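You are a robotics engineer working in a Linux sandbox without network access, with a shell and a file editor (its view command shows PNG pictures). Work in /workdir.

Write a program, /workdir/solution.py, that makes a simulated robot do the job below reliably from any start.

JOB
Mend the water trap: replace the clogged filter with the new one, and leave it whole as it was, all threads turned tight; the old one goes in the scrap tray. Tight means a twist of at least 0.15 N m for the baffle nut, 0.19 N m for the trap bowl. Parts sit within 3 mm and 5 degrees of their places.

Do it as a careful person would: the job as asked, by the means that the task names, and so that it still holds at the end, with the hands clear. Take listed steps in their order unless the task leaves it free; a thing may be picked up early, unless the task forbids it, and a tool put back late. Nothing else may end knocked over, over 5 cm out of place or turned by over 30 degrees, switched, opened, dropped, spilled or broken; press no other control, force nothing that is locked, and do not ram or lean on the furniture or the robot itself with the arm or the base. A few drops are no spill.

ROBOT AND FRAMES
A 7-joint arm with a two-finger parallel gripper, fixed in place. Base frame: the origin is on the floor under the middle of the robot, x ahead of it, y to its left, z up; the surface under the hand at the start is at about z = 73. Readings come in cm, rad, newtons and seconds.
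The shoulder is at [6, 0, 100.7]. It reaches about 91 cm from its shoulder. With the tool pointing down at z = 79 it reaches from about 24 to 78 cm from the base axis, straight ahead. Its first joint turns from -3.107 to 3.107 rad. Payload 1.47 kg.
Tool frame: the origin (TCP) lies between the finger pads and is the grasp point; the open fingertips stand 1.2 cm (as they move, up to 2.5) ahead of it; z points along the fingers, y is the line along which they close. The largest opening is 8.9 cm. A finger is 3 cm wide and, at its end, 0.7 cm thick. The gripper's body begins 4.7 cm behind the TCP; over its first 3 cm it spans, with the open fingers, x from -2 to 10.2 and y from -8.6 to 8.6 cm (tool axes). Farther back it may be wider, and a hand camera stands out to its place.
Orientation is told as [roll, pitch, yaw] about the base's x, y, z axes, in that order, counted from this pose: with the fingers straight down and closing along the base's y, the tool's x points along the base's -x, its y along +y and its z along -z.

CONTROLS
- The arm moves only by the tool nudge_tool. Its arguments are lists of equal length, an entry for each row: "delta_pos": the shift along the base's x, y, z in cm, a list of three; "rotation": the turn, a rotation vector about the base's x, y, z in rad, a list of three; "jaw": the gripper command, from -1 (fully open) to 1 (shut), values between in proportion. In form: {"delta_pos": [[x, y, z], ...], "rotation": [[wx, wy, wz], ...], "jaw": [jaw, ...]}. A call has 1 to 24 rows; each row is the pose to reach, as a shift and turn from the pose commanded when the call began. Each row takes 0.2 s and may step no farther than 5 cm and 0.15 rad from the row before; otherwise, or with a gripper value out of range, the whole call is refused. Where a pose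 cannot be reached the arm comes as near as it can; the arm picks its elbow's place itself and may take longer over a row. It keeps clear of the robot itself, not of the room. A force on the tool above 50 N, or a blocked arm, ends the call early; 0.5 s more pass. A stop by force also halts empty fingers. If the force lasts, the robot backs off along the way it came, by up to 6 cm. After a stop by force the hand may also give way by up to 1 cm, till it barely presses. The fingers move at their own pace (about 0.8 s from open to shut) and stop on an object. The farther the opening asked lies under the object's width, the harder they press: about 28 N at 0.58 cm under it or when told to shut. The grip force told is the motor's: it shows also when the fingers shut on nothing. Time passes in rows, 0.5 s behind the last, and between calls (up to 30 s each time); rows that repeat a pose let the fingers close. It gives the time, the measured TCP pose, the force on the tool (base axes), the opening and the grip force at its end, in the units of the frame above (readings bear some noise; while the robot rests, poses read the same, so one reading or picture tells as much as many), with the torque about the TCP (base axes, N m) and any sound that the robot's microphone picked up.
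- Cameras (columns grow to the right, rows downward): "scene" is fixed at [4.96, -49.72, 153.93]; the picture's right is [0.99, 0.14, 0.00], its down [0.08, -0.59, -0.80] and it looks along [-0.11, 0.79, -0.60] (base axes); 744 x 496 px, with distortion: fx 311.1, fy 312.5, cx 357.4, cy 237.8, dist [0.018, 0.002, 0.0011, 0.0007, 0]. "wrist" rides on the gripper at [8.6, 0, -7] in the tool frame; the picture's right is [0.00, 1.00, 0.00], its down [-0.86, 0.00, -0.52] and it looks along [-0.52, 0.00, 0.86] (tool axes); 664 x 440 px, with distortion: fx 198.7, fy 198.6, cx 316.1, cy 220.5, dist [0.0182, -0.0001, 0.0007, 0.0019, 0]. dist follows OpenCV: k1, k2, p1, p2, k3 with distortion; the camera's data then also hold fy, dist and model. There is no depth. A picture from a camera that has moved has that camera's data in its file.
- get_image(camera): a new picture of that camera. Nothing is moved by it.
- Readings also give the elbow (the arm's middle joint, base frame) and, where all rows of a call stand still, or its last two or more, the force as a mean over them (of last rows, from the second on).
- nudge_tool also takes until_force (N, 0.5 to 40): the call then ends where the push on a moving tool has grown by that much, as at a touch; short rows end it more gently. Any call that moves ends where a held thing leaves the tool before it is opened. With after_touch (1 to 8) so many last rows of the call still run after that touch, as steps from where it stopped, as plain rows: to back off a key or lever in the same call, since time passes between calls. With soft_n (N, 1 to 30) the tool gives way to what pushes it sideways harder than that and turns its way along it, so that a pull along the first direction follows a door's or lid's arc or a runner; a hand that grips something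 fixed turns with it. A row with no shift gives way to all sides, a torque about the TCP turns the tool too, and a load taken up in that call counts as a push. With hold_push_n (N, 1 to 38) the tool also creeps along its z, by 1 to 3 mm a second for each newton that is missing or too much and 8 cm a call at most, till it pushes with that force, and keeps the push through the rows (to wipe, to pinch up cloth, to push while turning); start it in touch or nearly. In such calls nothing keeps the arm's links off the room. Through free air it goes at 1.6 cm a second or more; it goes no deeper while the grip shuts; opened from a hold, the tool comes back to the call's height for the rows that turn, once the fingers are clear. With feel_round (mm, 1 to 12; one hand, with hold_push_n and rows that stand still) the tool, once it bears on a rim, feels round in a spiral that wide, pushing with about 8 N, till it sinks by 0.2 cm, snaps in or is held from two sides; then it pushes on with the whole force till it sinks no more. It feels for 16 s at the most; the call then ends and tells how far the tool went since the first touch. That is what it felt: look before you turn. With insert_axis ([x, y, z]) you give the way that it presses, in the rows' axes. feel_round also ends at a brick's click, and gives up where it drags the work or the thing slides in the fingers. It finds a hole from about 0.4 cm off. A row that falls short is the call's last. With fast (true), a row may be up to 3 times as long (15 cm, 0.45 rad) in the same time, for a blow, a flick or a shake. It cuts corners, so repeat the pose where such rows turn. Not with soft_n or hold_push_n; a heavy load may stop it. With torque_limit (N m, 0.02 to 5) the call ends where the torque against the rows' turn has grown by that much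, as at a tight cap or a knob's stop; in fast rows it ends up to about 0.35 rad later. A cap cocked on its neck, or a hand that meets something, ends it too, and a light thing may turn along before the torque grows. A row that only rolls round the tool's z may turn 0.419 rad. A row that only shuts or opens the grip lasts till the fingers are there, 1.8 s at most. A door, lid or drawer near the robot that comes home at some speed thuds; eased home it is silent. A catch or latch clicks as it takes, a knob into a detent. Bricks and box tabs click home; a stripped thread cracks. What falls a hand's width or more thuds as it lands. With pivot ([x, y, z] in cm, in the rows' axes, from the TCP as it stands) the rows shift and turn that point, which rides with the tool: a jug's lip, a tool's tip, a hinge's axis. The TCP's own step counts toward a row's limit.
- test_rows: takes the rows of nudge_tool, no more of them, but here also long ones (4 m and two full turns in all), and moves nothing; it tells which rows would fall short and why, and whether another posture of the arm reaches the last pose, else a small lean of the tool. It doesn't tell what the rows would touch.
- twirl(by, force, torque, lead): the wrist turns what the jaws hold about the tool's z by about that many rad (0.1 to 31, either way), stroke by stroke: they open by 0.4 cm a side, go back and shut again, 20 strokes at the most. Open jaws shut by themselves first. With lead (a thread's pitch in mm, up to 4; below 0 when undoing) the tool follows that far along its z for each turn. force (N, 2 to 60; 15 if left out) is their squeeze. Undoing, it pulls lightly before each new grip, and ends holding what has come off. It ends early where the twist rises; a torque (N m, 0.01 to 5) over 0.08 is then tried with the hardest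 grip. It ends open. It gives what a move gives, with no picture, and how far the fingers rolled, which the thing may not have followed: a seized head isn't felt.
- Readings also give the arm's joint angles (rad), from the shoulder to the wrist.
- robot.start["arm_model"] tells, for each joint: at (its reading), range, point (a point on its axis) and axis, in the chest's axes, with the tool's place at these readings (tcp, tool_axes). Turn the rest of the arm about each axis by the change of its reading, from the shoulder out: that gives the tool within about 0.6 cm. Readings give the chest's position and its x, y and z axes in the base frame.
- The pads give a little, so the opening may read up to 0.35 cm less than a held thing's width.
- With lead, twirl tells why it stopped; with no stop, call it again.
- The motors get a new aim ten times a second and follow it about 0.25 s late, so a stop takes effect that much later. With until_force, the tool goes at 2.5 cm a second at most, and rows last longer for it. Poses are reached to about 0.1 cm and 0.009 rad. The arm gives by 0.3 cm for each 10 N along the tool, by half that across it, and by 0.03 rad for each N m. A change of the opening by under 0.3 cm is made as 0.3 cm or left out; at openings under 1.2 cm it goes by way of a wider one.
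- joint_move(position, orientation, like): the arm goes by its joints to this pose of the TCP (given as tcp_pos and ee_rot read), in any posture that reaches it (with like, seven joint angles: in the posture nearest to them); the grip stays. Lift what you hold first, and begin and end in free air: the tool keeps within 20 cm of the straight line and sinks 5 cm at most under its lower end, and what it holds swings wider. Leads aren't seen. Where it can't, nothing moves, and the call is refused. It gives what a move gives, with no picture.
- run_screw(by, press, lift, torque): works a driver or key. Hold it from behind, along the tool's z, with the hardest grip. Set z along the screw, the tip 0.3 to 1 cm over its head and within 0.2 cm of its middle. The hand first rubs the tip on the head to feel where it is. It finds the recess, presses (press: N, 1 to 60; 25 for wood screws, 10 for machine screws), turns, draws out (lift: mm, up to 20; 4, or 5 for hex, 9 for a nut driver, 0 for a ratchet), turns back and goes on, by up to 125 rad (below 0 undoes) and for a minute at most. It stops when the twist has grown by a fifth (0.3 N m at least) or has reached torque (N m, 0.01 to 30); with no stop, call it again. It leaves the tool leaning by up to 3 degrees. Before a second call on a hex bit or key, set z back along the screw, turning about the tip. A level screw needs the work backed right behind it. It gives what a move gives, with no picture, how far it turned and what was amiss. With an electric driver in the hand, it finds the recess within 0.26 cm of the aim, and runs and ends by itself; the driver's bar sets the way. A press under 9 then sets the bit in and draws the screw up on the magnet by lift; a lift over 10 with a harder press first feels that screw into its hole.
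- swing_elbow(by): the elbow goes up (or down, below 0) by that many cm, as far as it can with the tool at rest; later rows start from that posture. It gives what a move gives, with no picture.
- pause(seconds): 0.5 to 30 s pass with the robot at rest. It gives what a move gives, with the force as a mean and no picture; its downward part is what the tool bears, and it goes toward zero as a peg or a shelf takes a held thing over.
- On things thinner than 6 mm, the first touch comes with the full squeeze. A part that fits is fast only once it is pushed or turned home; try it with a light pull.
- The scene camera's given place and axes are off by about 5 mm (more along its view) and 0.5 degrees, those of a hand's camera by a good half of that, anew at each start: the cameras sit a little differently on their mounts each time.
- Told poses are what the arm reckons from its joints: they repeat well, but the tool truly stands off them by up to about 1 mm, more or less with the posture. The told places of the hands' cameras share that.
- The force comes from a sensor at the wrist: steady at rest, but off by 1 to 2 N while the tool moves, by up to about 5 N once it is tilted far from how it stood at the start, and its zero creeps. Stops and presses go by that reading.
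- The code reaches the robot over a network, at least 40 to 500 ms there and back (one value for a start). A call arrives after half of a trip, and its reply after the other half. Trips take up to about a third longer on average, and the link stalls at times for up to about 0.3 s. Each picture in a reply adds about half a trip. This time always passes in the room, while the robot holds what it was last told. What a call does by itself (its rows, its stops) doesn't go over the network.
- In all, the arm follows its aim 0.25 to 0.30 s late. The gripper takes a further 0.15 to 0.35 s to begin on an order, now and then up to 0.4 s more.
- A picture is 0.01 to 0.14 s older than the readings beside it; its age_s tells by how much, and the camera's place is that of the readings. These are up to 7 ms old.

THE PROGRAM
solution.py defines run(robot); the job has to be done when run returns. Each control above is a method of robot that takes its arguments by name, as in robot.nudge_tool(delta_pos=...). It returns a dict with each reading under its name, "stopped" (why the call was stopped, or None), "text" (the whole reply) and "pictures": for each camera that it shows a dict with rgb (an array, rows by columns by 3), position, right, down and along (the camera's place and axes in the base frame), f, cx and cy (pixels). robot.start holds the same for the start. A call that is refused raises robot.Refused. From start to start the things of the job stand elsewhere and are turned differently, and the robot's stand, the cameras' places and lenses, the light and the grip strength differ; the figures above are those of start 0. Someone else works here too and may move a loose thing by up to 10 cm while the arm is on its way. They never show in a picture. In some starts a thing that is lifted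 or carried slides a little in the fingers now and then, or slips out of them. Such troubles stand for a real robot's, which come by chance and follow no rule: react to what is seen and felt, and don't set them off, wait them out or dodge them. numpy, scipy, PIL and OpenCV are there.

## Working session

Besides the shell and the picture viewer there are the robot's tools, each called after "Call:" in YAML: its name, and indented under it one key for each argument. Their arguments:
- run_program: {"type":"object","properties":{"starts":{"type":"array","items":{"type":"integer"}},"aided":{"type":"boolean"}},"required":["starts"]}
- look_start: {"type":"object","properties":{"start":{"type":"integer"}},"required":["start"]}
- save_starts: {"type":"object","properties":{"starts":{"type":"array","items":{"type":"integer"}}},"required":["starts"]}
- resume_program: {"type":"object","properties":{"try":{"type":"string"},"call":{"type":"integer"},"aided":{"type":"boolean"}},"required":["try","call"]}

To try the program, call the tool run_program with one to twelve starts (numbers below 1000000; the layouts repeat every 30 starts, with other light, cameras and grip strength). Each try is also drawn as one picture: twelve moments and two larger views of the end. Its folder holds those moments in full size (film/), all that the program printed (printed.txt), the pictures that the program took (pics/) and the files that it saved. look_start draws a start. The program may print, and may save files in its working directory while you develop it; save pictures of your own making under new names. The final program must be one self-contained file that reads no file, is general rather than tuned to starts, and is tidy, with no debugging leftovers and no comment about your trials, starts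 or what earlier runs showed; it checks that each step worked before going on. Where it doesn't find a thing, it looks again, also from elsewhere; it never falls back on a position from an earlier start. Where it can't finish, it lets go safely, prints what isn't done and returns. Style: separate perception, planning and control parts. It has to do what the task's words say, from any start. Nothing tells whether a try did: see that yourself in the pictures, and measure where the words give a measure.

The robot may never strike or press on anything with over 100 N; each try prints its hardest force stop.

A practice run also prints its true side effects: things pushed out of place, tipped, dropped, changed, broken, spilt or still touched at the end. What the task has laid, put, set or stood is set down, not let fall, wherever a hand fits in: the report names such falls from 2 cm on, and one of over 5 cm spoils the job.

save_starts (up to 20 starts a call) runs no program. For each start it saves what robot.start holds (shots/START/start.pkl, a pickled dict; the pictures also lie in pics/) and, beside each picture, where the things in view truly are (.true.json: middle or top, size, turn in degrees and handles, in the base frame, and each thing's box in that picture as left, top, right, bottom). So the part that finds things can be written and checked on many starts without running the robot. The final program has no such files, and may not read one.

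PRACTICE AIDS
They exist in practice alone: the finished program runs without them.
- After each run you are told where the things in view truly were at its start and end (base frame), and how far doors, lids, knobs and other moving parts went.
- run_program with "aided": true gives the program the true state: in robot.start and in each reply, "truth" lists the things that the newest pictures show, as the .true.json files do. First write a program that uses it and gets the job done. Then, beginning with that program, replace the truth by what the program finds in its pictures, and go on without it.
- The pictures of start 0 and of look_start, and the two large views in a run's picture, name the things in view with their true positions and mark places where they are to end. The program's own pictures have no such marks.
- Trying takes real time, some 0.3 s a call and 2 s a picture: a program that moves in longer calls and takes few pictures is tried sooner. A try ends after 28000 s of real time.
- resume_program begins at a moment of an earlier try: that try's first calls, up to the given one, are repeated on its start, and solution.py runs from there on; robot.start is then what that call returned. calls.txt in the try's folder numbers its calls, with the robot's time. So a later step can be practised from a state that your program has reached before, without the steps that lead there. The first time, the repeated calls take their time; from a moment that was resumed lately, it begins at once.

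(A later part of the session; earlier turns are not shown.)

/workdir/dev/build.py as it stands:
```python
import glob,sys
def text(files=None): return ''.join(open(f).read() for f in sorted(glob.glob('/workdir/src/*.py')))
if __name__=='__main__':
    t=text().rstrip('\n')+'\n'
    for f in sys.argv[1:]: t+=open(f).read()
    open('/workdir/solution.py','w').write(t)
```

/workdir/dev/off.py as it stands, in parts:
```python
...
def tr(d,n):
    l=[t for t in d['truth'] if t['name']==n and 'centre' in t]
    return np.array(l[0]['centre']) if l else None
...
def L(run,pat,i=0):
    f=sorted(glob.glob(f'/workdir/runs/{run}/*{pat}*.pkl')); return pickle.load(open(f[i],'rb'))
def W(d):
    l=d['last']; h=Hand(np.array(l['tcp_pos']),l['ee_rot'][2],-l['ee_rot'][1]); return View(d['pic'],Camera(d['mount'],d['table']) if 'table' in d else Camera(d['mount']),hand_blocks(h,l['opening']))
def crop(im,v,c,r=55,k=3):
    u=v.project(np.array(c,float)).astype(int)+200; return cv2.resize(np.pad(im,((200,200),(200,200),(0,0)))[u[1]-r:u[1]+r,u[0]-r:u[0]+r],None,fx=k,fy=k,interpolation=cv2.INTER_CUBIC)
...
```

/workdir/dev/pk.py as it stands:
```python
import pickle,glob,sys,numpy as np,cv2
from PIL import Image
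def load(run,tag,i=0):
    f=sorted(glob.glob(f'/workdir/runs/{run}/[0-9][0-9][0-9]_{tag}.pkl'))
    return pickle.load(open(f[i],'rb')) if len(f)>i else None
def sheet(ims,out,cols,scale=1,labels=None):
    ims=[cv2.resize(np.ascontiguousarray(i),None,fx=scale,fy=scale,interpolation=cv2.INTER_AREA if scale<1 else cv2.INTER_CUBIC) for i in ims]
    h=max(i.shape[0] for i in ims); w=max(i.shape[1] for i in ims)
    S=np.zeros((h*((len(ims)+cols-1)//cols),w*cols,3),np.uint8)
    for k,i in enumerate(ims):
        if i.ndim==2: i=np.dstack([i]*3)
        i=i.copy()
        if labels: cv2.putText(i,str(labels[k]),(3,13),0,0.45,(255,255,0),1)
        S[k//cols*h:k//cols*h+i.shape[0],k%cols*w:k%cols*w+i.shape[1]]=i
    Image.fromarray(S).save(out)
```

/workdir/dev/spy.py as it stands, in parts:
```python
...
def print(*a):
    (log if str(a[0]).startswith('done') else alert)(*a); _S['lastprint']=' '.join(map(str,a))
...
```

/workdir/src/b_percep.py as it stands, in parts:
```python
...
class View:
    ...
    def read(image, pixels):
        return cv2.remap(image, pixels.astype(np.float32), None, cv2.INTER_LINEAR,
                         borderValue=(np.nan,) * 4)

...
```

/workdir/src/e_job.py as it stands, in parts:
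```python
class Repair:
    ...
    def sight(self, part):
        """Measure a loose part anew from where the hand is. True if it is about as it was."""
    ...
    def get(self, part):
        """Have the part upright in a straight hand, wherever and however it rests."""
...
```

```bash
cd /workdir; grep -v '^ *[0-9.]*      ' runs/022_start119/log.txt | sed -n '30,140p' | cut -c1-220
```

```text
 173.7 >> put_aside call 91
 177.3 ## slide trap bowl [ 0.05 -0.05 -0.68] tilt 0 tcp [61.52, -17.46, 90.58]
 178.5 >>> put_down call 95
 186.9 >>>> sight.trapbowl call 99
 186.9    = sight True [ 61.56 -17.43  77.8 ] [0. 0. 1.] 0.84 err [0.06 0.07 0.  ]
 186.9 done: take off the trap bowl
 186.9 > park.bafflenut call 100
 186.9 >> take_off.bafflenut call 100
 186.9 >>> sight_on_trap.bafflenut call 100
 189.6    = sight_on_trap Pose(centre=array([69.04, -4.92, 83.38]), axis=array([0., 0., 1.]), score=1.0562277372949744, spin=0.0)
 205.7 >>> unscrew.bafflenut call 111
 354.9 >>> lift_off call 191
 356.0   in hand baffle nut [ 0.   -0.01 -2.12] 0
 356.0 >> put_aside call 192
 358.5 ## slide baffle nut [  4.16   2.56 -10.72] tilt 0 tcp [54.89, 3.97, 86.54]
 358.5 ## trouble: the baffle nut slipped out of the fingers
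 358.5 > recover.bafflenut call 194
 364.3 >> sight_on_trap.bafflenut call 197
 366.4    = sight_on_trap Pose(centre=array([69.04, -4.92, 82.83]), axis=array([0., 0., 1.]), score=0.030440317039934654, spin=0.0)
 370.2 >> find.bafflenut call 201
 377.0    = find None [59.06  1.51 73.75] [0. 0. 1.] 1.05 err [-0.04  0.01  0.05]
 377.0 > park.bafflenut call 205
 377.0 done: take off the baffle nut
 377.0 > scrap.cloggedfilter call 205
 377.0 >> get.cloggedfilter call 205
 377.0 >>> take_off.cloggedfilter call 205
 377.0 >>>> sight_on_trap.cloggedfilter call 205
 379.9    = sight_on_trap Pose(centre=array([69.04, -4.92, 80.89]), axis=array([0., 0., 1.]), score=0.8075879867386334, spin=0.0)
 388.1 >>>> lift_off call 211
 391.2   in hand clogged filter [ 0.06 -0.01 -2.13] 0
 393.9 ## slide clogged filter [ -0.76  12.02 -11.74] tilt 90 tcp [56.53, -6.74, 88.05]
 393.9 ## trouble: the clogged filter slipped out of the fingers
 393.9 > recover.cloggedfilter call 213
 399.7 >> sight_on_trap.cloggedfilter call 216
 402.5    = sight_on_trap Pose(centre=array([69.04, -4.92, 80.38]), axis=array([0., 0., 1.]), score=0.03330105570987505, spin=0.0)
 405.9 >> find.cloggedfilter call 220
 412.7    = find None [63.22  3.38 74.3 ] [0.48 0.88 0.  ] 0.86 err [0.02 0.08 0.1 ]
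 412.7 > scrap.cloggedfilter call 224
 412.7 >> scrapped.cloggedfilter call 224
 417.8 >>> find_tray call 226
 417.8    = Board(xy=array([51.5, -5. ]), yaw=np.float64(1.6), score=np.float64(0.8098102599643047)) {'name': 'scrap tray', 'centre': [51.2, -5.0, 74.1], 'size': [10.0, 8.0, 2.2], 'yaw': -90.0, 'tilt': 0, 'foot_top_z': [
 417.8 >>> sight.cloggedfilter call 226
 417.8    = sight True [63.26  3.43 74.3 ] [0.48 0.88 0.  ] 0.5 err [0.06 0.13 0.1 ]
 417.8    = scrapped False
 417.8 >> get.cloggedfilter call 227
 417.8 >>> make_room.cloggedfilter call 227
 417.8 >>> pick_up.cloggedfilter call 229
 426.2 >>>> sight.cloggedfilter call 233
 426.2    = sight True [63.28  3.38 74.3 ] [0.45 0.9  0.  ] 0.86 err [0.08 0.08 0.1 ]
 428.3 >>>> sight.cloggedfilter call 235
 428.3    = sight True [63.28  3.41 74.3 ] [0.46 0.89 0.  ] 0.93 err [0.08 0.11 0.1 ]
 440.7 ## MOVED bowl guard [60.5, 6.8, 76.7] -> [60.9, 6.8, 76.6] tilt 0 tcp [64.21, 5.12, 76.13] ['pick_up.cloggedfilter']
 440.7 ## MOVED clogged filter [63.2, 3.3, 74.2] -> [63.5, 3.1, 74.2] tilt 90 tcp [64.21, 5.12, 76.13] ['pick_up.cloggedfilter']
 440.7 ## trouble: the jaws did not close on the clogged filter
 440.7 > recover.cloggedfilter call 241
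 447.7 >> sight_on_trap.cloggedfilter call 244
 449.5    = sight_on_trap Pose(centre=array([69.04, -4.92, 80.38]), axis=array([0., 0., 1.]), score=0.03610619673395069, spin=0.0)
 453.3 >> find.cloggedfilter call 248
 460.1    = find None [63.49  3.18 74.3 ] [0.46 0.89 0.  ] 0.65 err [-0.01  0.08  0.1 ]
 460.1 > scrap.cloggedfilter call 252
 460.1 >> scrapped.cloggedfilter call 252
 465.2 >>> find_tray call 254
 465.2    = Board(xy=array([51.5, -5. ]), yaw=np.float64(1.6), score=np.float64(0.8226286245569814)) {'name': 'scrap tray', 'centre': [51.2, -5.0, 74.1], 'size': [10.0, 8.0, 2.2], 'yaw': -90.0, 'tilt': 0, 'foot_top_z': [
 465.2 >>> sight.cloggedfilter call 254
 465.2 >>>> find.cloggedfilter call 255
 474.3    = find None [63.49  3.14 74.3 ] [0.46 0.89 0.  ] 0.66 err [-0.01  0.04  0.1 ]
 474.3    = sight False [63.49  3.14 74.3 ] [0.46 0.89 0.  ] 0.66 err [-0.01  0.04  0.1 ]
 474.3    = scrapped False
 474.3 >> get.cloggedfilter call 260
 474.3 >>> make_room.cloggedfilter call 260
 474.3 >>>> move_away.bafflenut call 261
 474.3 >>>>> pick_up.bafflenut call 261
 480.4 >>>>>> sight.bafflenut call 265
 480.4 >>>>>>> find.bafflenut call 266
 491.4    = find None [59.06  1.54 73.75] [0. 0. 1.] 0.95 err [0.06 0.04 0.05]
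 491.4    = sight False [59.06  1.54 73.75] [0. 0. 1.] 0.95 err [0.06 0.04 0.05]
 495.4 >>>>>> sight.bafflenut call 274
 495.4 >>>>>>> find.bafflenut call 275
 506.5    = find None [59.07  1.53 73.75] [0. 0. 1.] 0.93 err [0.07 0.03 0.05]
 506.5    = sight False [59.07  1.53 73.75] [0. 0. 1.] 0.93 err [0.07 0.03 0.05]
 510.4 >>>>>> sight.bafflenut call 283
 510.4 >>>>>>> find.bafflenut call 284
 521.4    = find None [59.08  1.5  73.75] [0. 0. 1.] 0.97 err [0.08 0.   0.05]
 521.4    = sight False [59.08  1.5  73.75] [0. 0. 1.] 0.97 err [0.08 0.   0.05]
 525.4 >>>>>> sight.bafflenut call 292
 525.4 >>>>>>> find.bafflenut call 293
 536.0    = find None [59.08  1.53 73.75] [0. 0. 1.] 0.97 err [0.08 0.03 0.05]
 536.0    = sight False [59.08  1.53 73.75] [0. 0. 1.] 0.97 err [0.08 0.03 0.05]
 540.2 >>>>>> sight.bafflenut call 301
 540.2 >>>>>>> find.bafflenut call 302
 551.1    = find None [59.07  1.54 73.75] [0. 0. 1.] 0.96 err [0.07 0.04 0.05]
 551.1    = sight False [59.07  1.54 73.75] [0. 0. 1.] 0.96 err [0.07 0.04 0.05]
 551.1 ## trouble: the baffle nut does not stay put
 551.1 >>>> recover.bafflenut call 307
 555.7 >>>>> sight_on_trap.bafflenut call 309
 557.9    = sight_on_trap Pose(centre=array([69.04, -4.92, 82.83]), axis=array([0., 0., 1.]), score=0.01181133263301928, spin=0.0)
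 561.5 >>>>> find.bafflenut call 313
 568.1    = find None [59.07  1.56 73.75] [0. 0. 1.] 0.96 err [0.07 0.06 0.05]
 568.1 >>>> move_away.bafflenut call 317
 568.1 >>>>> pick_up.bafflenut call 317
 573.2 >>>>>> sight.bafflenut call 321
 573.2 >>>>>>> find.bafflenut call 322
 584.1    = find None [59.07  1.56 73.75] [0. 0. 1.] 0.96 err [0.07 0.06 0.05]
 584.1    = sight False [59.07  1.56 73.75] [0. 0. 1.] 0.96 err [0.07 0.06 0.05]
 588.1 >>>>>> sight.bafflenut call 330
 588.1 >>>>>>> find.bafflenut call 331
 598.8    = find None [59.07  1.57 73.75] [0. 0. 1.] 0.98 err [0.07 0.07 0.05]
 598.8    = sight False [59.07  1.57 73.75] [0. 0. 1.] 0.98 err [0.07 0.07 0.05]
 602.7 >>>>>> sight.bafflenut call 339
 602.7 >>>>>>> find.bafflenut call 340
 613.6    = find None [58.97  1.57 73.75] [0. 0. 1.] 0.98 err [-0.03  0.07  0.05]
```

```bash
cd /workdir; grep -n -B14 -A8 'passed its limit' runs/022_start112/log.txt | cut -c1-230 | head -60
```

```text
279- 403.9 >> get.bafflenut call 229
280- 403.9 >>> make_room.bafflenut call 229
281- 403.9 >>> pick_up.bafflenut call 229
282- 405.9      230 nudge 2  [64.0, 14.92, 91.39] [0.002, -1.321] F [-0.84, 0.03, -0.17] M 0.0 o 3.91 q7 -1.517  
283- 409.0      232 nudge 10  [47.46, -0.02, 81.25] [0.002, -1.567] F [-0.7, 0.0, 0.0] M 0.0 o 3.91 q7 -1.571  
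284- 409.0 >>>> sight.bafflenut call 232
285- 409.0    = sight True [47.55  0.01 73.75] [0. 0. 1.] 1.45 err [-0.05  0.01  0.05]
286- 410.7      234 nudge 2  [47.65, 0.07, 78.29] [0.001, -1.574] F [-0.8, 0.1, 0.1] M 0.0 o 3.91 q7 -1.552  
287- 410.7 >>>> sight.bafflenut call 234
288- 410.7    = sight True [47.55 -0.   73.75] [0. 0. 1.] 1.38 err [-0.05 -0.    0.05]
289- 412.9      236 nudge 5 {'until_force': 6} [47.51, -0.07, 75.81] [0.001, -1.574] F [-0.9, 0.0, 0.0] M 0.0 o 3.91 q7 -1.546  
290- 414.0      237 nudge 2  [47.61, 0.06, 75.83] [-0.007, -1.567] F [-0.8, 0.0, -0.2] M 0.0 o 3.91 q7 -1.534  
291- 415.1      238 nudge 2  [47.56, -0.03, 75.96] [0.002, -1.567] F [-0.6, 0.0, 0.1] M 0.0 o 3.91 q7 -1.555  
292- 416.2      239 nudge 2  [47.55, -0.01, 75.84] [0.002, -1.576] F [-0.8, 0.0, 0.0] M 0.0 o 3.91 q7 -1.545  
293: 417.3      240 nudge 2  [47.6, 0.1, 75.92] [0.002, -1.574] F [-1.31, -0.07, 1.81] M 0.01 o 2.39 q7 -1.543 in row 1: the force on the tool passed its limit at  
294: 417.3 ## ['pick_up.bafflenut'] stopped in row 1: the force on the tool passed its limit at 50 N (the readings are from after the stop); the commanded pose is now the measured one []
295- 417.3 ## trouble: the hand met something
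296- 417.3 > recover.bafflenut call 240
297- 418.6      241 nudge 2  [47.55, 0.11, 75.86] [0.002, -1.574] F [-0.77, -0.02, 0.0] M 0.01 o 4.03 q7 -1.543  
298- 421.3      242 pause 0 {'seconds': 2.0} [47.54, 0.11, 75.85] [0.002, -1.574] F [-0.79, -0.06, -0.14] M 0.0 o 4.03 q7 -1.543  
299- 423.4      243 nudge 7  [47.5, 0.1, 91.37] [0.002, -1.574] F [-0.9, 0.0, -0.3] M 0.0 o 4.03 q7 -1.574  
300- 423.4 >> sight_on_trap.bafflenut call 243
301- 425.9      244 nudge 9  [64.05, 15.01, 91.39] [0.002, -1.319] F [-0.7, -0.2, -0.1] M 0.0 o 4.03 q7 -1.51  
302- 425.9    = sight_on_trap Pose(centre=array([63.97, 15.01, 82.83]), axis=array([0., 0., 1.]), score=0.015755938129164822, spin=0.0)
```

```bash
cd /workdir; cat dev/off.py; ls runs/022_start119 | sed -n '25,60p'; grep -n -A12 '428.3    = sight True' runs/022_start119/log.txt | cut -c1-220
```

```text
import sys; sys.path.insert(0,'/workdir/dev')
from pk import *
import build
exec(compile(build.text(),'sol','exec'))
np.set_printoptions(precision=2,suppress=True,linewidth=200)
def tr(d,n):
    l=[t for t in d['truth'] if t['name']==n and 'centre' in t]
    return np.array(l[0]['centre']) if l else None
def handpieces(l):
    R=Rotation.from_euler('xyz',l['ee_rot']).as_matrix()@np.diag([-1,1,-1]); w=l['opening']/2
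    tip=np.interp(2*w,[0,2.6,4.8,7,8.9],[2.38,2.47,2.28,1.83,1.22])+0.25
    P=[]
    for s in(-1,1):
        P.append([(x,s*y,z) for x in(-1.8,1.8) for y,z in[(w-0.25,tip),(w+1.2,tip),(w-0.25,tip-4),(w+2.4,tip-4)]])
        P.append([(x,s*y,z) for x in(-2.1,2.1) for y,z in[(w,tip-3.5),(w+2.6,tip-3.5),(min(w,1.5),-5),(w+5,-5)]])
    P.append([(x,y,z) for x in(-2.2,2.2) for y in(-7,7) for z in(-4.4,-5)]+[(3.5,y,-7) for y in(-7,7)])
    return [np.array(p)@R.T+l['tcp_pos'] for p in P]
def V(d,m=None): return View(d['pic'],Camera() if m is None else Camera(m),handpieces(d['last']) if d['pic']['rgb'].shape[0]==440 else ())
def overlay(v,part,pose,k=4,r=50):
    pts,n,c=outline(v,part,pose); u=v.project(pts); c0=v.project(pose.centre).astype(int)
    im=np.pad(v.picture['rgb'],((200,200),(200,200),(0,0)))[c0[1]+200-r:c0[1]+200+r,c0[0]+200-r:c0[0]+200+r]
    im=cv2.resize(im,None,fx=k,fy=k,interpolation=cv2.INTER_CUBIC)
    for q in (u-c0+r+0.5)*k-0.5: cv2.circle(im,(int(round(q[0])),int(round(q[1]))),1,(0,255,0),-1)
    return im
PAL=dict(wood=(120,90,40),red=(255,0,0),blue=(0,60,255),white=(255,255,255),brass=(255,200,0),black=(150,0,200),glass=(0,200,120),grime=(255,120,160),rust=(120,40,0))
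def classes(v): return np.nan_to_num(sum(v.colours[n][...,None]*np.array(PAL[n]) for n in v.colours),nan=60).astype(np.uint8)
def L(run,pat,i=0):
    f=sorted(glob.glob(f'/workdir/runs/{run}/*{pat}*.pkl')); return pickle.load(open(f[i],'rb'))
def W(d):
    l=d['last']; h=Hand(np.array(l['tcp_pos']),l['ee_rot'][2],-l['ee_rot'][1]); return View(d['pic'],Camera(d['mount'],d['table']) if 'table' in d else Camera(d['mount']),hand_blocks(h,l['opening']))
def crop(im,v,c,r=55,k=3):
    u=v.project(np.array(c,float)).astype(int)+200; return cv2.resize(np.pad(im,((200,200),(200,200),(0,0)))[u[1]-r:u[1]+r,u[0]-r:u[0]+r],None,fx=k,fy=k,interpolation=cv2.INTER_CUBIC)
def both(d,c,r=55,k=3):
    v=W(d); return [crop(d['pic']['rgb'],v,c,r,k),crop(classes(v),v,c,r,k)]
025_scrapped.cloggedfilter-sight.cloggedfilter.pkl
026_pick_up.cloggedfilter-sight.cloggedfilter.pkl
027_pick_up.cloggedfilter-sight.cloggedfilter.pkl
028_recover.cloggedfilter-sight_on_trap.cloggedfilter.pkl
029_recover.cloggedfilter.pkl
030_recover.cloggedfilter-find.cloggedfilter.pkl
031_recover.cloggedfilter-find.cloggedfilter.pkl
032_scrap.cloggedfilter-scrapped.cloggedfilter.pkl
033_scrapped.cloggedfilter-sight.cloggedfilter.pkl
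034_sight.cloggedfilter-find.cloggedfilter.pkl
035_sight.cloggedfilter-find.cloggedfilter.pkl
036_pick_up.bafflenut-sight.bafflenut.pkl
037_sight.bafflenut-find.bafflenut.pkl
038_sight.bafflenut-find.bafflenut.pkl
039_pick_up.bafflenut-sight.bafflenut.pkl
040_sight.bafflenut-find.bafflenut.pkl
041_sight.bafflenut-find.bafflenut.pkl
042_pick_up.bafflenut-sight.bafflenut.pkl
043_sight.bafflenut-find.bafflenut.pkl
044_sight.bafflenut-find.bafflenut.pkl
045_pick_up.bafflenut-sight.bafflenut.pkl
046_sight.bafflenut-find.bafflenut.pkl
047_sight.bafflenut-find.bafflenut.pkl
048_pick_up.bafflenut-sight.bafflenut.pkl
049_sight.bafflenut-find.bafflenut.pkl
050_sight.bafflenut-find.bafflenut.pkl
051_recover.bafflenut-sight_on_trap.bafflenut.pkl
052_make_room.cloggedfilter-recover.bafflenut.pkl
053_recover.bafflenut-find.bafflenut.pkl
054_recover.bafflenut-find.bafflenut.pkl
055_pick_up.bafflenut-sight.bafflenut.pkl
056_sight.bafflenut-find.bafflenut.pkl
057_sight.bafflenut-find.bafflenut.pkl
058_pick_up.bafflenut-sight.bafflenut.pkl
059_sight.bafflenut-find.bafflenut.pkl
060_sight.bafflenut-find.bafflenut.pkl
283: 428.3    = sight True [63.28  3.41 74.3 ] [0.46 0.89 0.  ] 0.93 err [0.08 0.11 0.1 ]
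284- 431.3      237 nudge 8 {'until_force': 6} [64.16, 5.02, 75.96] [0.003, -2.049] F [0.4, 0.4, 2.8] M 0.0 o 4.2 q7 -0.939  
285- 432.5      238 nudge 2  [64.19, 4.97, 75.86] [-0.001, -2.056] F [0.0, 0.2, 5.4] M 0.06 o 4.24 q7 -0.934  
286- 433.6      239 nudge 2  [64.2, 5.02, 75.82] [0.003, -2.056] F [0.9, 0.1, 7.2] M 0.01 o 4.24 q7 -0.937  
287- 434.7      240 nudge 2  [64.15, 5.05, 75.85] [0.0, -2.056] F [0.8, 0.2, 8.7] M -0.01 o 4.24 q7 -0.929  
288- 440.7      241 nudge 2  [64.21, 5.12, 76.13] [0.005, -2.049] F [-1.69, 1.1, 13.7] M 0.0 o 3.04 q7 -0.941  
289- 440.7 ## MOVED bowl guard [60.5, 6.8, 76.7] -> [60.9, 6.8, 76.6] tilt 0 tcp [64.21, 5.12, 76.13] ['pick_up.cloggedfilter']
290- 440.7 ## MOVED clogged filter [63.2, 3.3, 74.2] -> [63.5, 3.1, 74.2] tilt 90 tcp [64.21, 5.12, 76.13] ['pick_up.cloggedfilter']
291- 440.7 ## trouble: the jaws did not close on the clogged filter
292- 440.7 > recover.cloggedfilter call 241
293- 442.9      242 nudge 2  [64.19, 5.1, 76.13] [0.006, -2.049] F [0.38, 0.11, 0.2] M 0.01 o 4.16 q7 -0.942  
294- 445.6      243 pause 0 {'seconds': 2.0} [64.19, 5.1, 76.13] [0.006, -2.049] F [0.56, 0.01, 0.0] M 0.0 o 4.16 q7 -0.942  
295- 447.7      244 nudge 7  [63.95, 5.03, 90.57] [-0.004, -2.049] F [0.4, 0.3, -0.4] M 0.0 o 4.16 q7 -0.948  
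```

```bash
cd /workdir; for d in runs/022_*; do echo $d; awk '/pick_up.bafflenut call/{f=1} f&&/ o 2\.[0-9]/{print; getline; print; exit}' $d/log.txt | cut -c1-170; done
```

```text
runs/022_start103
 479.5      269 nudge 2  [46.91, -10.1, 75.83] [0.004, -1.812] F [0.01, -0.04, 0.01] M 0.02 o 2.4 q7 -1.653  
 479.5 >> lower_onto_trap.bafflenut call 269
runs/022_start106
 408.4      250 nudge 2  [54.99, 38.02, 75.87] [-0.002, -0.909] F [-0.17, 0.05, 0.04] M -0.01 o 2.42 q7 -1.449  
 408.4 >> lower_onto_trap.bafflenut call 250
runs/022_start107
 491.6      253 nudge 2  [51.11, 4.38, 75.85] [0.004, -1.48] F [-0.03, -0.78, 0.87] M 0.01 o 2.42 q7 -1.482  
 491.6 >> lower_onto_trap.bafflenut call 253
runs/022_start112
 417.3      240 nudge 2  [47.6, 0.1, 75.92] [0.002, -1.574] F [-1.31, -0.07, 1.81] M 0.01 o 2.39 q7 -1.543 in row 1: the force on the tool passed its limit at  
 417.3 ## ['pick_up.bafflenut'] stopped in row 1: the force on the tool passed its limit at 50 N (the readings are from after the stop); the commanded pose is now the mea
runs/022_start113
 447.1      251 nudge 2  [57.65, 33.92, 75.86] [-0.004, -0.991] F [0.15, 0.19, 0.31] M 0.01 o 2.39 q7 -1.435  
 447.1 >> lower_onto_trap.bafflenut call 251
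runs/022_start114
 409.3      243 nudge 2  [50.55, 42.94, 75.87] [-0.009, -0.808] F [-0.01, -0.35, 0.3] M -0.01 o 2.43 q7 -1.347  
 409.3 >> lower_onto_trap.bafflenut call 243
runs/022_start115
 476.9      251 nudge 2  [39.95, 8.08, 75.91] [-0.005, -1.337] F [0.68, -0.16, 0.22] M -0.01 o 2.39 q7 -1.543  
 476.9 >> lower_onto_trap.bafflenut call 251
runs/022_start116
 434.0      254 nudge 2  [35.94, 28.48, 75.84] [0.0, -0.806] F [-0.07, 0.14, 0.42] M 0.0 o 2.42 q7 -1.452  
 434.0 >> lower_onto_trap.bafflenut call 254
runs/022_start117
 533.1      277 nudge 2  [42.15, 25.49, 75.85] [0.003, -0.957] F [-0.22, 0.05, 0.55] M 0.01 o 2.39 q7 -1.356  
 533.1 >> lower_onto_trap.bafflenut call 277
runs/022_start118
 495.0      258 nudge 2  [37.57, 23.44, 75.86] [0.0, -0.939] F [0.15, 0.05, -0.14] M 0.0 o 2.39 q7 -1.384  
 495.0 >> lower_onto_trap.bafflenut call 258
runs/022_start119
runs/022_start120
 434.8      264 nudge 2  [44.46, 30.57, 75.86] [-0.002, -0.904] F [-0.03, -0.44, 0.04] M 0.01 o 2.4 q7 -1.311  
 434.8 >> lower_onto_trap.bafflenut call 264
```

```bash
cd /workdir; cat dev/pk.py; python3 - <<'E'
exec(open('/workdir/dev/off.py').read())
ims=[]
for p in ['027_','036_','039_','033_']:
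    d=L('022_start119',p); print(p,d['last']['tcp_pos'],d['last']['ee_rot'],[(t['name'],t.get('centre'),t.get('tilt')) for t in d['truth'] if 'centre' in t])
    ims.append(d['pic']['rgb'])
im=np.vstack([np.hstack(ims[:2]),np.hstack(ims[2:])])
cv2.imwrite('/workdir/pics/a.png',im[...,::-1])
E
```

```text
import pickle,glob,sys,numpy as np,cv2
from PIL import Image
def load(run,tag,i=0):
    f=sorted(glob.glob(f'/workdir/runs/{run}/[0-9][0-9][0-9]_{tag}.pkl'))
    return pickle.load(open(f[i],'rb')) if len(f)>i else None
def sheet(ims,out,cols,scale=1,labels=None):
    ims=[cv2.resize(np.ascontiguousarray(i),None,fx=scale,fy=scale,interpolation=cv2.INTER_AREA if scale<1 else cv2.INTER_CUBIC) for i in ims]
    h=max(i.shape[0] for i in ims); w=max(i.shape[1] for i in ims)
    S=np.zeros((h*((len(ims)+cols-1)//cols),w*cols,3),np.uint8)
    for k,i in enumerate(ims):
        if i.ndim==2: i=np.dstack([i]*3)
        i=i.copy()
        if labels: cv2.putText(i,str(labels[k]),(3,13),0,0.45,(255,255,0),1)
        S[k//cols*h:k//cols*h+i.shape[0],k%cols*w:k%cols*w+i.shape[1]]=i
    Image.fromarray(S).save(out)
027_ [64.09, 4.87, 79.28] [0.002, 0.002, -2.039] [('new filter', [80.1, -0.4, 74.7], 0), ('baffle nut', [59.0, 1.5, 73.7], 0), ('trap bowl', [61.5, -17.5, 77.8], 0), ('bowl guard', [60.5, 6.8, 76.6], 0), ('clogged filter', [63.2, 3.3, 74.2], 90), ('scrap tray', [51.2, -5.0, 74.1], 0), ('water trap leaflet', [89.4, -26.4, 86.3], 0)]
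036_ [59.08, 1.53, 81.25] [0.003, -0.001, -2.33] [('new filter', [80.1, -0.4, 74.7], 0), ('baffle nut', [59.0, 1.5, 73.7], 0), ('trap bowl', [61.5, -17.5, 77.8], 0), ('bowl guard', [60.9, 6.8, 76.6], 0), ('clogged filter', [63.5, 3.1, 74.2], 90), ('scrap tray', [51.2, -5.0, 74.1], 0), ('water trap leaflet', [89.4, -26.4, 86.3], 0)]
039_ [59.01, 1.51, 81.28] [0.004, 0.0, -2.328] [('new filter', [80.1, -0.4, 74.7], 0), ('baffle nut', [59.0, 1.5, 73.7], 0), ('trap bowl', [61.5, -17.5, 77.8], 0), ('bowl guard', [60.9, 6.8, 76.6], 0), ('clogged filter', [63.5, 3.1, 74.2], 90), ('scrap tray', [51.2, -5.0, 74.1], 0), ('water trap leaflet', [89.4, -26.4, 86.3], 0)]
033_ [63.51, 3.23, 89.94] [0.002, -0.002, -0.342] [('new filter', [80.1, -0.4, 74.7], 0), ('baffle nut', [59.0, 1.5, 73.7], 0), ('trap bowl', [61.5, -17.5, 77.8], 0), ('bowl guard', [60.9, 6.8, 76.6], 0), ('clogged filter', [63.5, 3.1, 74.2], 90), ('scrap tray', [51.2, -5.0, 74.1], 0), ('water trap leaflet', [89.4, -26.4, 86.3], 0)]
```

View /workdir/pics/a.png

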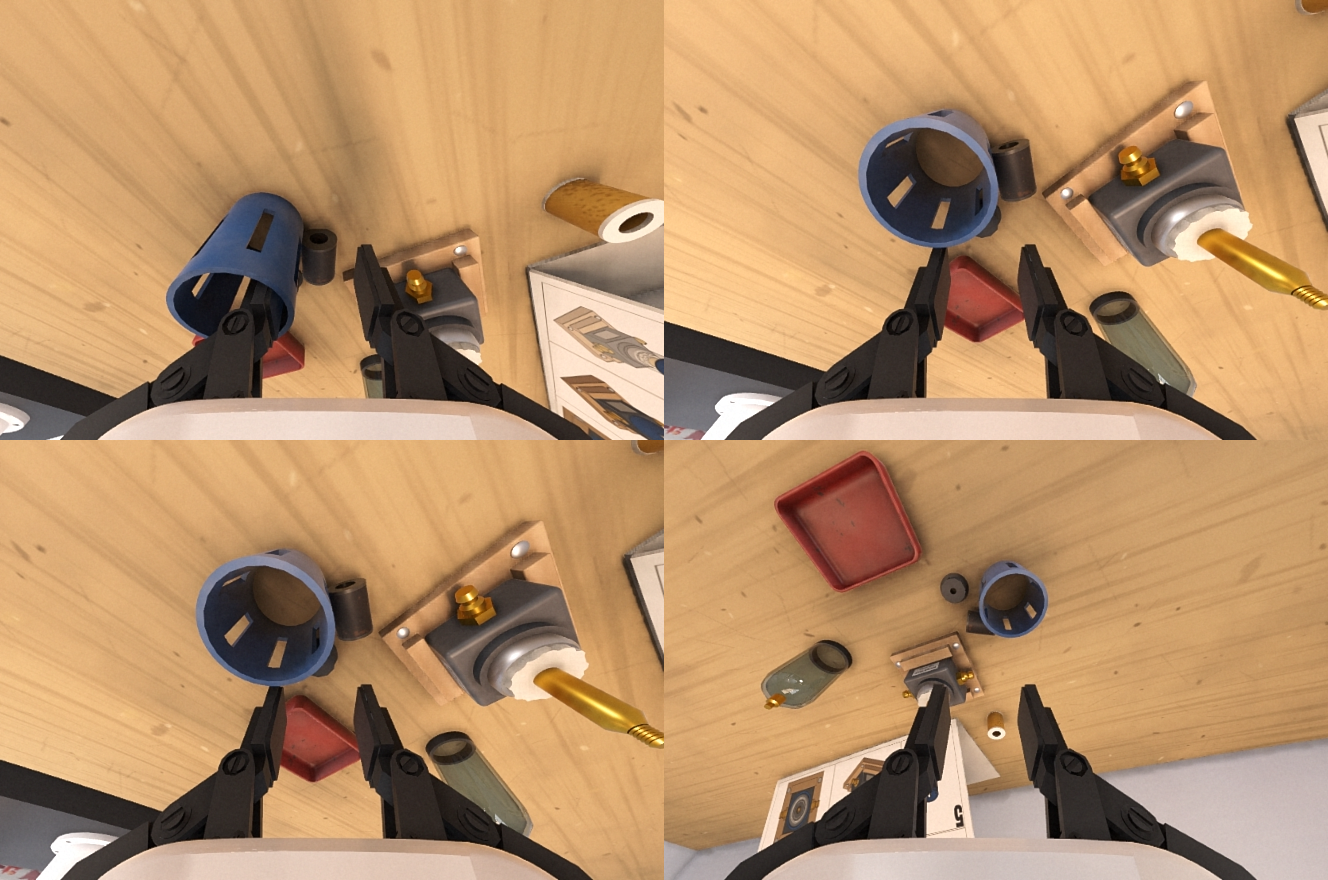

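```bash
cd /workdir; grep -n -E 'sight.bowlguard|= sight|MOVED' runs/022_start119/log.txt | head -8 | cut -c1-200; python3 - <<'E'
exec(open('/workdir/dev/off.py').read())
import os
for f in sorted(glob.glob('/workdir/runs/022_start119/*.pkl'))[:30]:
    d=pickle.load(open(f,'rb')); print(os.path.basename(f)[:40],d['last']['clock'],tr(d,'bowl guard'),tr(d,'baffle nut'),tr(d,'clogged filter'))
E
```

```text
21:  29.9    = sight_on_trap Pose(centre=array([69.04, -4.92, 81.05]), axis=array([0., 0., 1.]), score=0.9049895245346092, spin=np.float64(0.5206837661720606))
46:  66.2 >>>> sight.bowlguard call 36
47:  66.2    = sight True [60.49  7.07 76.6 ] [0. 0. 1.] 1.11 err [-0.01  0.07  0.  ]
53:  69.0    = sight_on_trap Pose(centre=array([69.04, -4.92, 82.86]), axis=array([0., 0., 1.]), score=0.7356851470930302, spin=0.0)
119: 186.9    = sight True [ 61.56 -17.43  77.8 ] [0. 0. 1.] 0.84 err [0.06 0.07 0.  ]
125: 189.6    = sight_on_trap Pose(centre=array([69.04, -4.92, 83.38]), axis=array([0., 0., 1.]), score=1.0562277372949744, spin=0.0)
229: 366.4    = sight_on_trap Pose(centre=array([69.04, -4.92, 82.83]), axis=array([0., 0., 1.]), score=0.030440317039934654, spin=0.0)
242: 379.9    = sight_on_trap Pose(centre=array([69.04, -4.92, 80.89]), axis=array([0., 0., 1.]), score=0.8075879867386334, spin=0.0)
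001_survey.pkl 2.9 [69. -5. 81.] [69.  -5.  83.3] None
002_survey.pkl 5.0 [69. -5. 81.] [69.  -5.  83.3] [69.  -5.  80.9]
003_survey-measure_trap.pkl 8.9 [69. -5. 81.] [69.  -5.  83.3] [69.  -5.  80.9]
004_survey-measure_trap.pkl 12.3 [69. -5. 81.] [69.  -5.  83.3] [69.  -5.  80.9]
005_survey-measure_trap.pkl 15.7 [69. -5. 81.] [69.  -5.  83.3] [69.  -5.  80.9]
006_survey-find.newfilter.pkl 22.9 [69. -5. 81.] [69.  -5.  83.3] [69.  -5.  80.9]
007_survey-find.newfilter.pkl 26.9 [69. -5. 81.] [69.  -5.  83.3] [69.  -5.  80.9]
008_take_off.bowlguard-sight_on_trap.bow 29.9 [69. -5. 81.] [69.  -5.  83.3] [69.  -5.  80.9]
009_park.bowlguard-put_aside.pkl 56.9 [60.6  7.  86.5] [69.  -5.  83.3] [69.  -5.  80.9]
010_put_down-sight.bowlguard.pkl 66.2 [60.5  7.  76.6] [69.  -5.  83.3] [69.  -5.  80.9]
011_take_off.trapbowl-sight_on_trap.trap 69.0 [60.5  7.  76.6] [69.  -5.  83.3] [69.  -5.  80.9]
012_park.trapbowl-put_aside.pkl 178.5 [60.5  7.  76.6] [69.  -5.  83.3] [69.  -5.  80.9]
013_put_down-sight.trapbowl.pkl 186.9 [60.5  7.  76.6] [69.  -5.  83.3] [69.  -5.  80.9]
014_take_off.bafflenut-sight_on_trap.baf 189.6 [60.5  7.  76.6] [69.  -5.  83.3] [69.  -5.  80.9]
015_recover.bafflenut-sight_on_trap.baff 366.4 [60.5  7.  76.6] [59.1  1.5 73.7] [69.  -5.  80.9]
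016_recover.bafflenut.pkl 370.2 [60.5  7.  76.6] [59.1  1.5 73.7] [69.  -5.  80.9]
017_recover.bafflenut-find.bafflenut.pkl 373.0 [60.5  7.  76.6] [59.1  1.5 73.7] [69.  -5.  80.9]
018_recover.bafflenut-find.bafflenut.pkl 377.0 [60.5  7.  76.6] [59.1  1.5 73.7] [69.  -5.  80.9]
019_take_off.cloggedfilter-sight_on_trap 379.9 [60.5  7.  76.6] [59.1  1.5 73.7] [69.  -5.  80.9]
020_recover.cloggedfilter-sight_on_trap. 402.5 [60.5  7.  76.6] [59.   1.5 73.7] [63.2  3.3 74.2]
021_recover.cloggedfilter.pkl 405.9 [60.5  7.  76.6] [59.   1.5 73.7] [63.2  3.3 74.2]
022_recover.cloggedfilter-find.cloggedfi 408.7 [60.5  7.  76.6] [59.   1.5 73.7] [63.2  3.3 74.2]
023_recover.cloggedfilter-find.cloggedfi 412.7 [60.5  7.  76.6] [59.   1.5 73.7] [63.2  3.3 74.2]
024_scrap.cloggedfilter-scrapped.clogged 417.8 [60.5  7.  76.6] [59.   1.5 73.7] [63.2  3.3 74.2]
025_scrapped.cloggedfilter-sight.clogged 417.8 [60.5  7.  76.6] [59.   1.5 73.7] [63.2  3.3 74.2]
026_pick_up.cloggedfilter-sight.cloggedf 426.2 [60.5  7.  76.6] [59.   1.5 73.7] [63.2  3.3 74.2]
027_pick_up.cloggedfilter-sight.cloggedf 428.3 [60.5  6.8 76.6] [59.   1.5 73.7] [63.2  3.3 74.2]
028_recover.cloggedfilter-sight_on_trap. 449.5 [60.9  6.8 76.6] [59.   1.5 73.7] [63.5  3.1 74.2]
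029_recover.cloggedfilter.pkl 453.3 [60.9  6.8 76.6] [59.   1.5 73.7] [63.5  3.1 74.2]
030_recover.cloggedfilter-find.cloggedfi 456.1 [60.9  6.8 76.6] [59.   1.5 73.7] [63.5  3.1 74.2]
```

```bash
cd /workdir; ls runs/022_start112 | grep -i nut; python3 - <<'E'
exec(open('/workdir/dev/off.py').read())
ims=[]
for r,p,i in [('022_start112','pick_up.bafflenut',1),('022_start112','pick_up.bafflenut',3),('022_start107','pick_up.bafflenut',1),('022_start112','put_down-sight.bafflenut',0)]:
    d=L(r,p,i); v=W(d); ims.append(crop(d['pic']['rgb'],v,tr(d,'baffle nut'),r=36,k=6))
    print([t for t in d['truth'] if t['name']=='baffle nut'])
ims=[(255*(i/255.)**0.5).astype(np.uint8) for i in ims]
sheet(ims,'/workdir/pics/a.png',4)
E
for s in 107 113 117 118 120; do echo $s; grep -A9 'lower_onto_trap.newfilter call' runs/022_start$s/log.txt | cut -c1-200; done
```

```text
014_take_off.bafflenut-sight_on_trap.bafflenut.pkl
015_park.bafflenut-put_aside.pkl
016_put_down-sight.bafflenut.pkl
025_pick_up.bafflenut-sight.bafflenut.pkl
026_pick_up.bafflenut-sight.bafflenut.pkl
027_recover.bafflenut-sight_on_trap.bafflenut.pkl
028_recover.bafflenut.pkl
029_recover.bafflenut-find.bafflenut.pkl
030_recover.bafflenut-find.bafflenut.pkl
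031_pick_up.bafflenut-sight.bafflenut.pkl
032_pick_up.bafflenut-sight.bafflenut.pkl
033_refit.bafflenut-sight_on_trap.bafflenut.pkl
[{'name': 'baffle nut', 'centre': [47.6, 0.0, 73.7], 'size': [3.2, 3.2, 1.5], 'yaw': -68.0, 'tilt': 0, 'foot_top_z': [73.0, 74.5]}]
[{'name': 'baffle nut', 'centre': [47.6, 0.1, 73.7], 'size': [3.2, 3.2, 1.5], 'yaw': -68.0, 'tilt': 0, 'foot_top_z': [73.0, 74.5]}]
[{'name': 'baffle nut', 'centre': [51.0, 4.3, 73.7], 'size': [3.2, 3.2, 1.5], 'yaw': -62.0, 'tilt': 0, 'foot_top_z': [73.0, 74.5]}]
[{'name': 'baffle nut', 'centre': [47.6, 0.0, 73.7], 'size': [3.2, 3.2, 1.5], 'yaw': -68.0, 'tilt': 0, 'foot_top_z': [73.0, 74.5]}]
107
 444.3 >> lower_onto_trap.newfilter call 233
 446.2      234 nudge 5  [55.07, 30.59, 88.12] [0.0, -0.543] F [0.1, -0.5, -0.6] M 0.01 o 2.45 q7 -1.888  
 446.2   in hand new filter [-0.07 -0.03 -2.22] 0
 448.2      235 nudge 6  [64.17, 30.07, 88.77] [0.002, -1.091] F [0.0, -0.3, -0.7] M 0.02 o 2.45 q7 -1.463  
 449.4      236 nudge 2  [64.05, 30.12, 88.84] [0.002, -1.089] F [-0.1, -0.5, -0.6] M 0.01 o 2.45 q7 -1.463  
 452.5      237 nudge 22 {'until_force': 4} [64.07, 30.08, 85.94] [0.002, -1.089] F [0.3, -0.7, -0.7] M 0.02 o 2.42 q7 -1.457 in row 12: the force on the tool changed by as much  
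 471.7      238 nudge 4 {'hold_push_n': 8, 'feel_round': 4, 'insert_axis': [0, 0, -1]} [64.06, 30.06, 83.08] [0.004, -1.089] F [-0.1, -1.01, 6.42] M -0.03 o 2.42 q7 -1.45  ['the tool went since the fi
 471.7 ## ['lower_onto_trap.newfilter'] None ['the tool went since the first touch: [-0.01, 0.01, -0.03]']
 473.0      239 nudge 3 {'until_force': 4} [64.02, 30.07, 83.08] [0.004, -1.087] F [-1.2, -1.6, 0.5] M 0.01 o 2.42 q7 -1.45 in row 3: the force on the tool changed by as much a 
 474.8      240 nudge 2  [64.03, 30.06, 83.08] [0.004, -1.087] F [-0.4, -0.78, 0.04] M 0.01 o 4.17 q7 -1.45  
113
 400.6 >> lower_onto_trap.newfilter call 229
 402.5      230 nudge 5  [60.06, 17.08, 88.1] [-0.003, -0.487] F [-0.3, 0.3, -0.6] M 0.0 o 2.52 q7 -2.257  
 402.5   in hand new filter [-0.16 -0.06 -2.1 ] 0
 404.8      231 nudge 8  [69.16, 19.98, 88.69] [-0.003, -1.26] F [-0.1, 0.4, -0.4] M 0.0 o 2.52 q7 -1.525  
 405.9      232 nudge 2  [69.01, 19.93, 88.78] [0.005, -1.269] F [-0.3, 0.2, -0.9] M 0.0 o 2.52 q7 -1.522  
 406.9      233 nudge 2  [69.14, 19.93, 88.78] [-0.003, -1.26] F [0.1, 0.5, -0.6] M 0.0 o 2.52 q7 -1.525  
 410.1      234 nudge 22 {'until_force': 4} [69.12, 19.92, 85.9] [-0.003, -1.26] F [-0.5, 0.1, -0.4] M 0.0 o 2.52 q7 -1.522 in row 12: the force on the tool changed by as much  
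 429.1      235 nudge 4 {'hold_push_n': 8, 'feel_round': 4, 'insert_axis': [0, 0, -1]} [68.9, 19.99, 82.95] [0.0, -1.276] F [-0.23, 0.5, 6.35] M -0.03 o 2.39 q7 -1.497  ['the tool went since the first
 429.1 ## ['lower_onto_trap.newfilter'] None ['the tool went since the first touch: [-0.2, 0.04, -0.08]']
 429.1 ## slide new filter [0.24 0.01 0.05] tilt 1 tcp [68.9, 19.99, 82.95]
117
 485.0 >> lower_onto_trap.newfilter call 257
 487.0      258 nudge 5  [54.62, 18.21, 87.73] [0.003, -1.527] F [-0.1, 0.0, -0.8] M 0.0 o 2.52 q7 -1.171  
 487.0   in hand new filter [ 0.12 -0.02 -2.23] 0
 488.9      259 nudge 5  [64.11, 15.0, 88.79] [-0.004, -1.319] F [0.0, 0.1, -0.4] M 0.01 o 2.52 q7 -1.447  
 490.1      260 nudge 2  [64.15, 15.12, 88.69] [0.0, -1.319] F [-0.2, 0.0, -0.5] M 0.01 o 2.52 q7 -1.447  
 491.4      261 nudge 2  [64.13, 15.03, 88.8] [0.005, -1.311] F [-0.1, -0.1, -0.7] M 0.01 o 2.52 q7 -1.461  
 494.6      262 nudge 22 {'until_force': 4} [64.07, 15.08, 85.98] [-0.003, -1.319] F [-0.3, 0.3, -0.6] M 0.01 o 2.52 q7 -1.435 in row 12: the force on the tool changed by as much  
 513.9      263 nudge 4 {'hold_push_n': 8, 'feel_round': 4, 'insert_axis': [0, 0, -1]} [63.9, 15.15, 82.96] [-0.002, -1.342] F [-0.19, 0.99, 6.4] M 0.03 o 2.39 q7 -1.401  ['the tool went since the fir
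 513.9 ## ['lower_onto_trap.newfilter'] None ['the tool went since the first touch: [-0.18, 0.06, -0.13]']
 515.2      264 nudge 3 {'until_force': 4} [63.91, 15.14, 82.96] [-0.002, -1.342] F [-0.3, 1.0, 0.3] M 0.01 o 2.39 q7 -1.401 in row 3: the force on the tool changed by as much a 
118
 452.5 >> lower_onto_trap.newfilter call 235
 454.4      236 nudge 5  [60.24, 20.82, 88.13] [-0.002, -0.421] F [0.0, 0.2, -0.9] M -0.02 o 2.52 q7 -2.159  
 454.4   in hand new filter [-0.12 -0.08 -2.23] 0
 456.9      237 nudge 8  [69.16, 25.03, 88.84] [0.005, -1.192] F [0.1, 0.3, -0.9] M -0.01 o 2.52 q7 -1.452  
 458.1      238 nudge 2  [69.03, 25.18, 88.83] [-0.007, -1.19] F [0.1, 0.0, -0.6] M 0.0 o 2.52 q7 -1.445  
 459.3      239 nudge 2  [69.05, 25.01, 88.89] [0.002, -1.199] F [0.2, 0.1, -0.8] M -0.01 o 2.52 q7 -1.445  
 460.5      240 nudge 2  [69.11, 25.09, 88.87] [-0.002, -1.188] F [0.1, -0.1, -0.9] M -0.01 o 2.52 q7 -1.449  
 463.7      241 nudge 22 {'until_force': 4} [69.05, 24.97, 85.97] [-0.002, -1.19] F [0.4, -0.1, -1.6] M -0.01 o 2.52 q7 -1.442 in row 12: the force on the tool changed by as much  
 473.3      242 nudge 4 {'hold_push_n': 8, 'feel_round': 4, 'insert_axis': [0, 0, -1]} [68.91, 25.03, 83.12] [0.004, -1.187] F [-1.55, -1.12, 5.05] M -0.01 o 2.39 q7 -1.435 in row 4: it sank and bears
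 473.3 ## ['lower_onto_trap.newfilter'] stopped in row 4: it sank and bears again, or is held from two sides; the commanded pose is now the measured one ['the tool went since the first touch: [-0.18, 
120
 407.9 >> lower_onto_trap.newfilter call 244
 409.7      245 nudge 5  [59.34, 29.67, 87.8] [0.003, -1.532] F [0.0, -0.6, -0.8] M 0.01 o 2.6 q7 -0.977  
 409.7   in hand new filter [-0.02  0.06 -2.3 ] 0
 411.4      246 nudge 5  [69.08, 25.02, 88.76] [-0.004, -1.201] F [-0.1, -0.3, -0.6] M 0.0 o 2.6 q7 -1.44  
 412.4      247 nudge 2  [69.01, 25.15, 88.89] [0.003, -1.183] F [0.1, -0.5, -0.9] M 0.0 o 2.6 q7 -1.459  
 413.4      248 nudge 2  [68.97, 25.05, 88.75] [0.004, -1.192] F [0.3, -0.4, -1.0] M 0.01 o 2.6 q7 -1.452  
 414.4      249 nudge 2  [69.05, 25.11, 88.81] [-0.003, -1.192] F [0.0, -0.2, -0.6] M 0.01 o 2.6 q7 -1.45  
 419.4      250 nudge 22 {'until_force': 4} [69.03, 25.08, 83.15] [-0.003, -1.192] F [-0.1, -0.2, 0.2] M 0.0 o 2.6 q7 -1.433 in row 22: the force on the tool changed by as much  
 420.8      251 nudge 2  [69.03, 25.08, 83.15] [-0.003, -1.192] F [-0.01, -0.24, 0.0] M 0.01 o 4.24 q7 -1.433  
 422.2      252 nudge 4  [69.02, 25.09, 91.45] [-0.003, -1.192] F [-0.1, -0.5, -0.2] M 0.0 o 4.24 q7 -1.456  
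```

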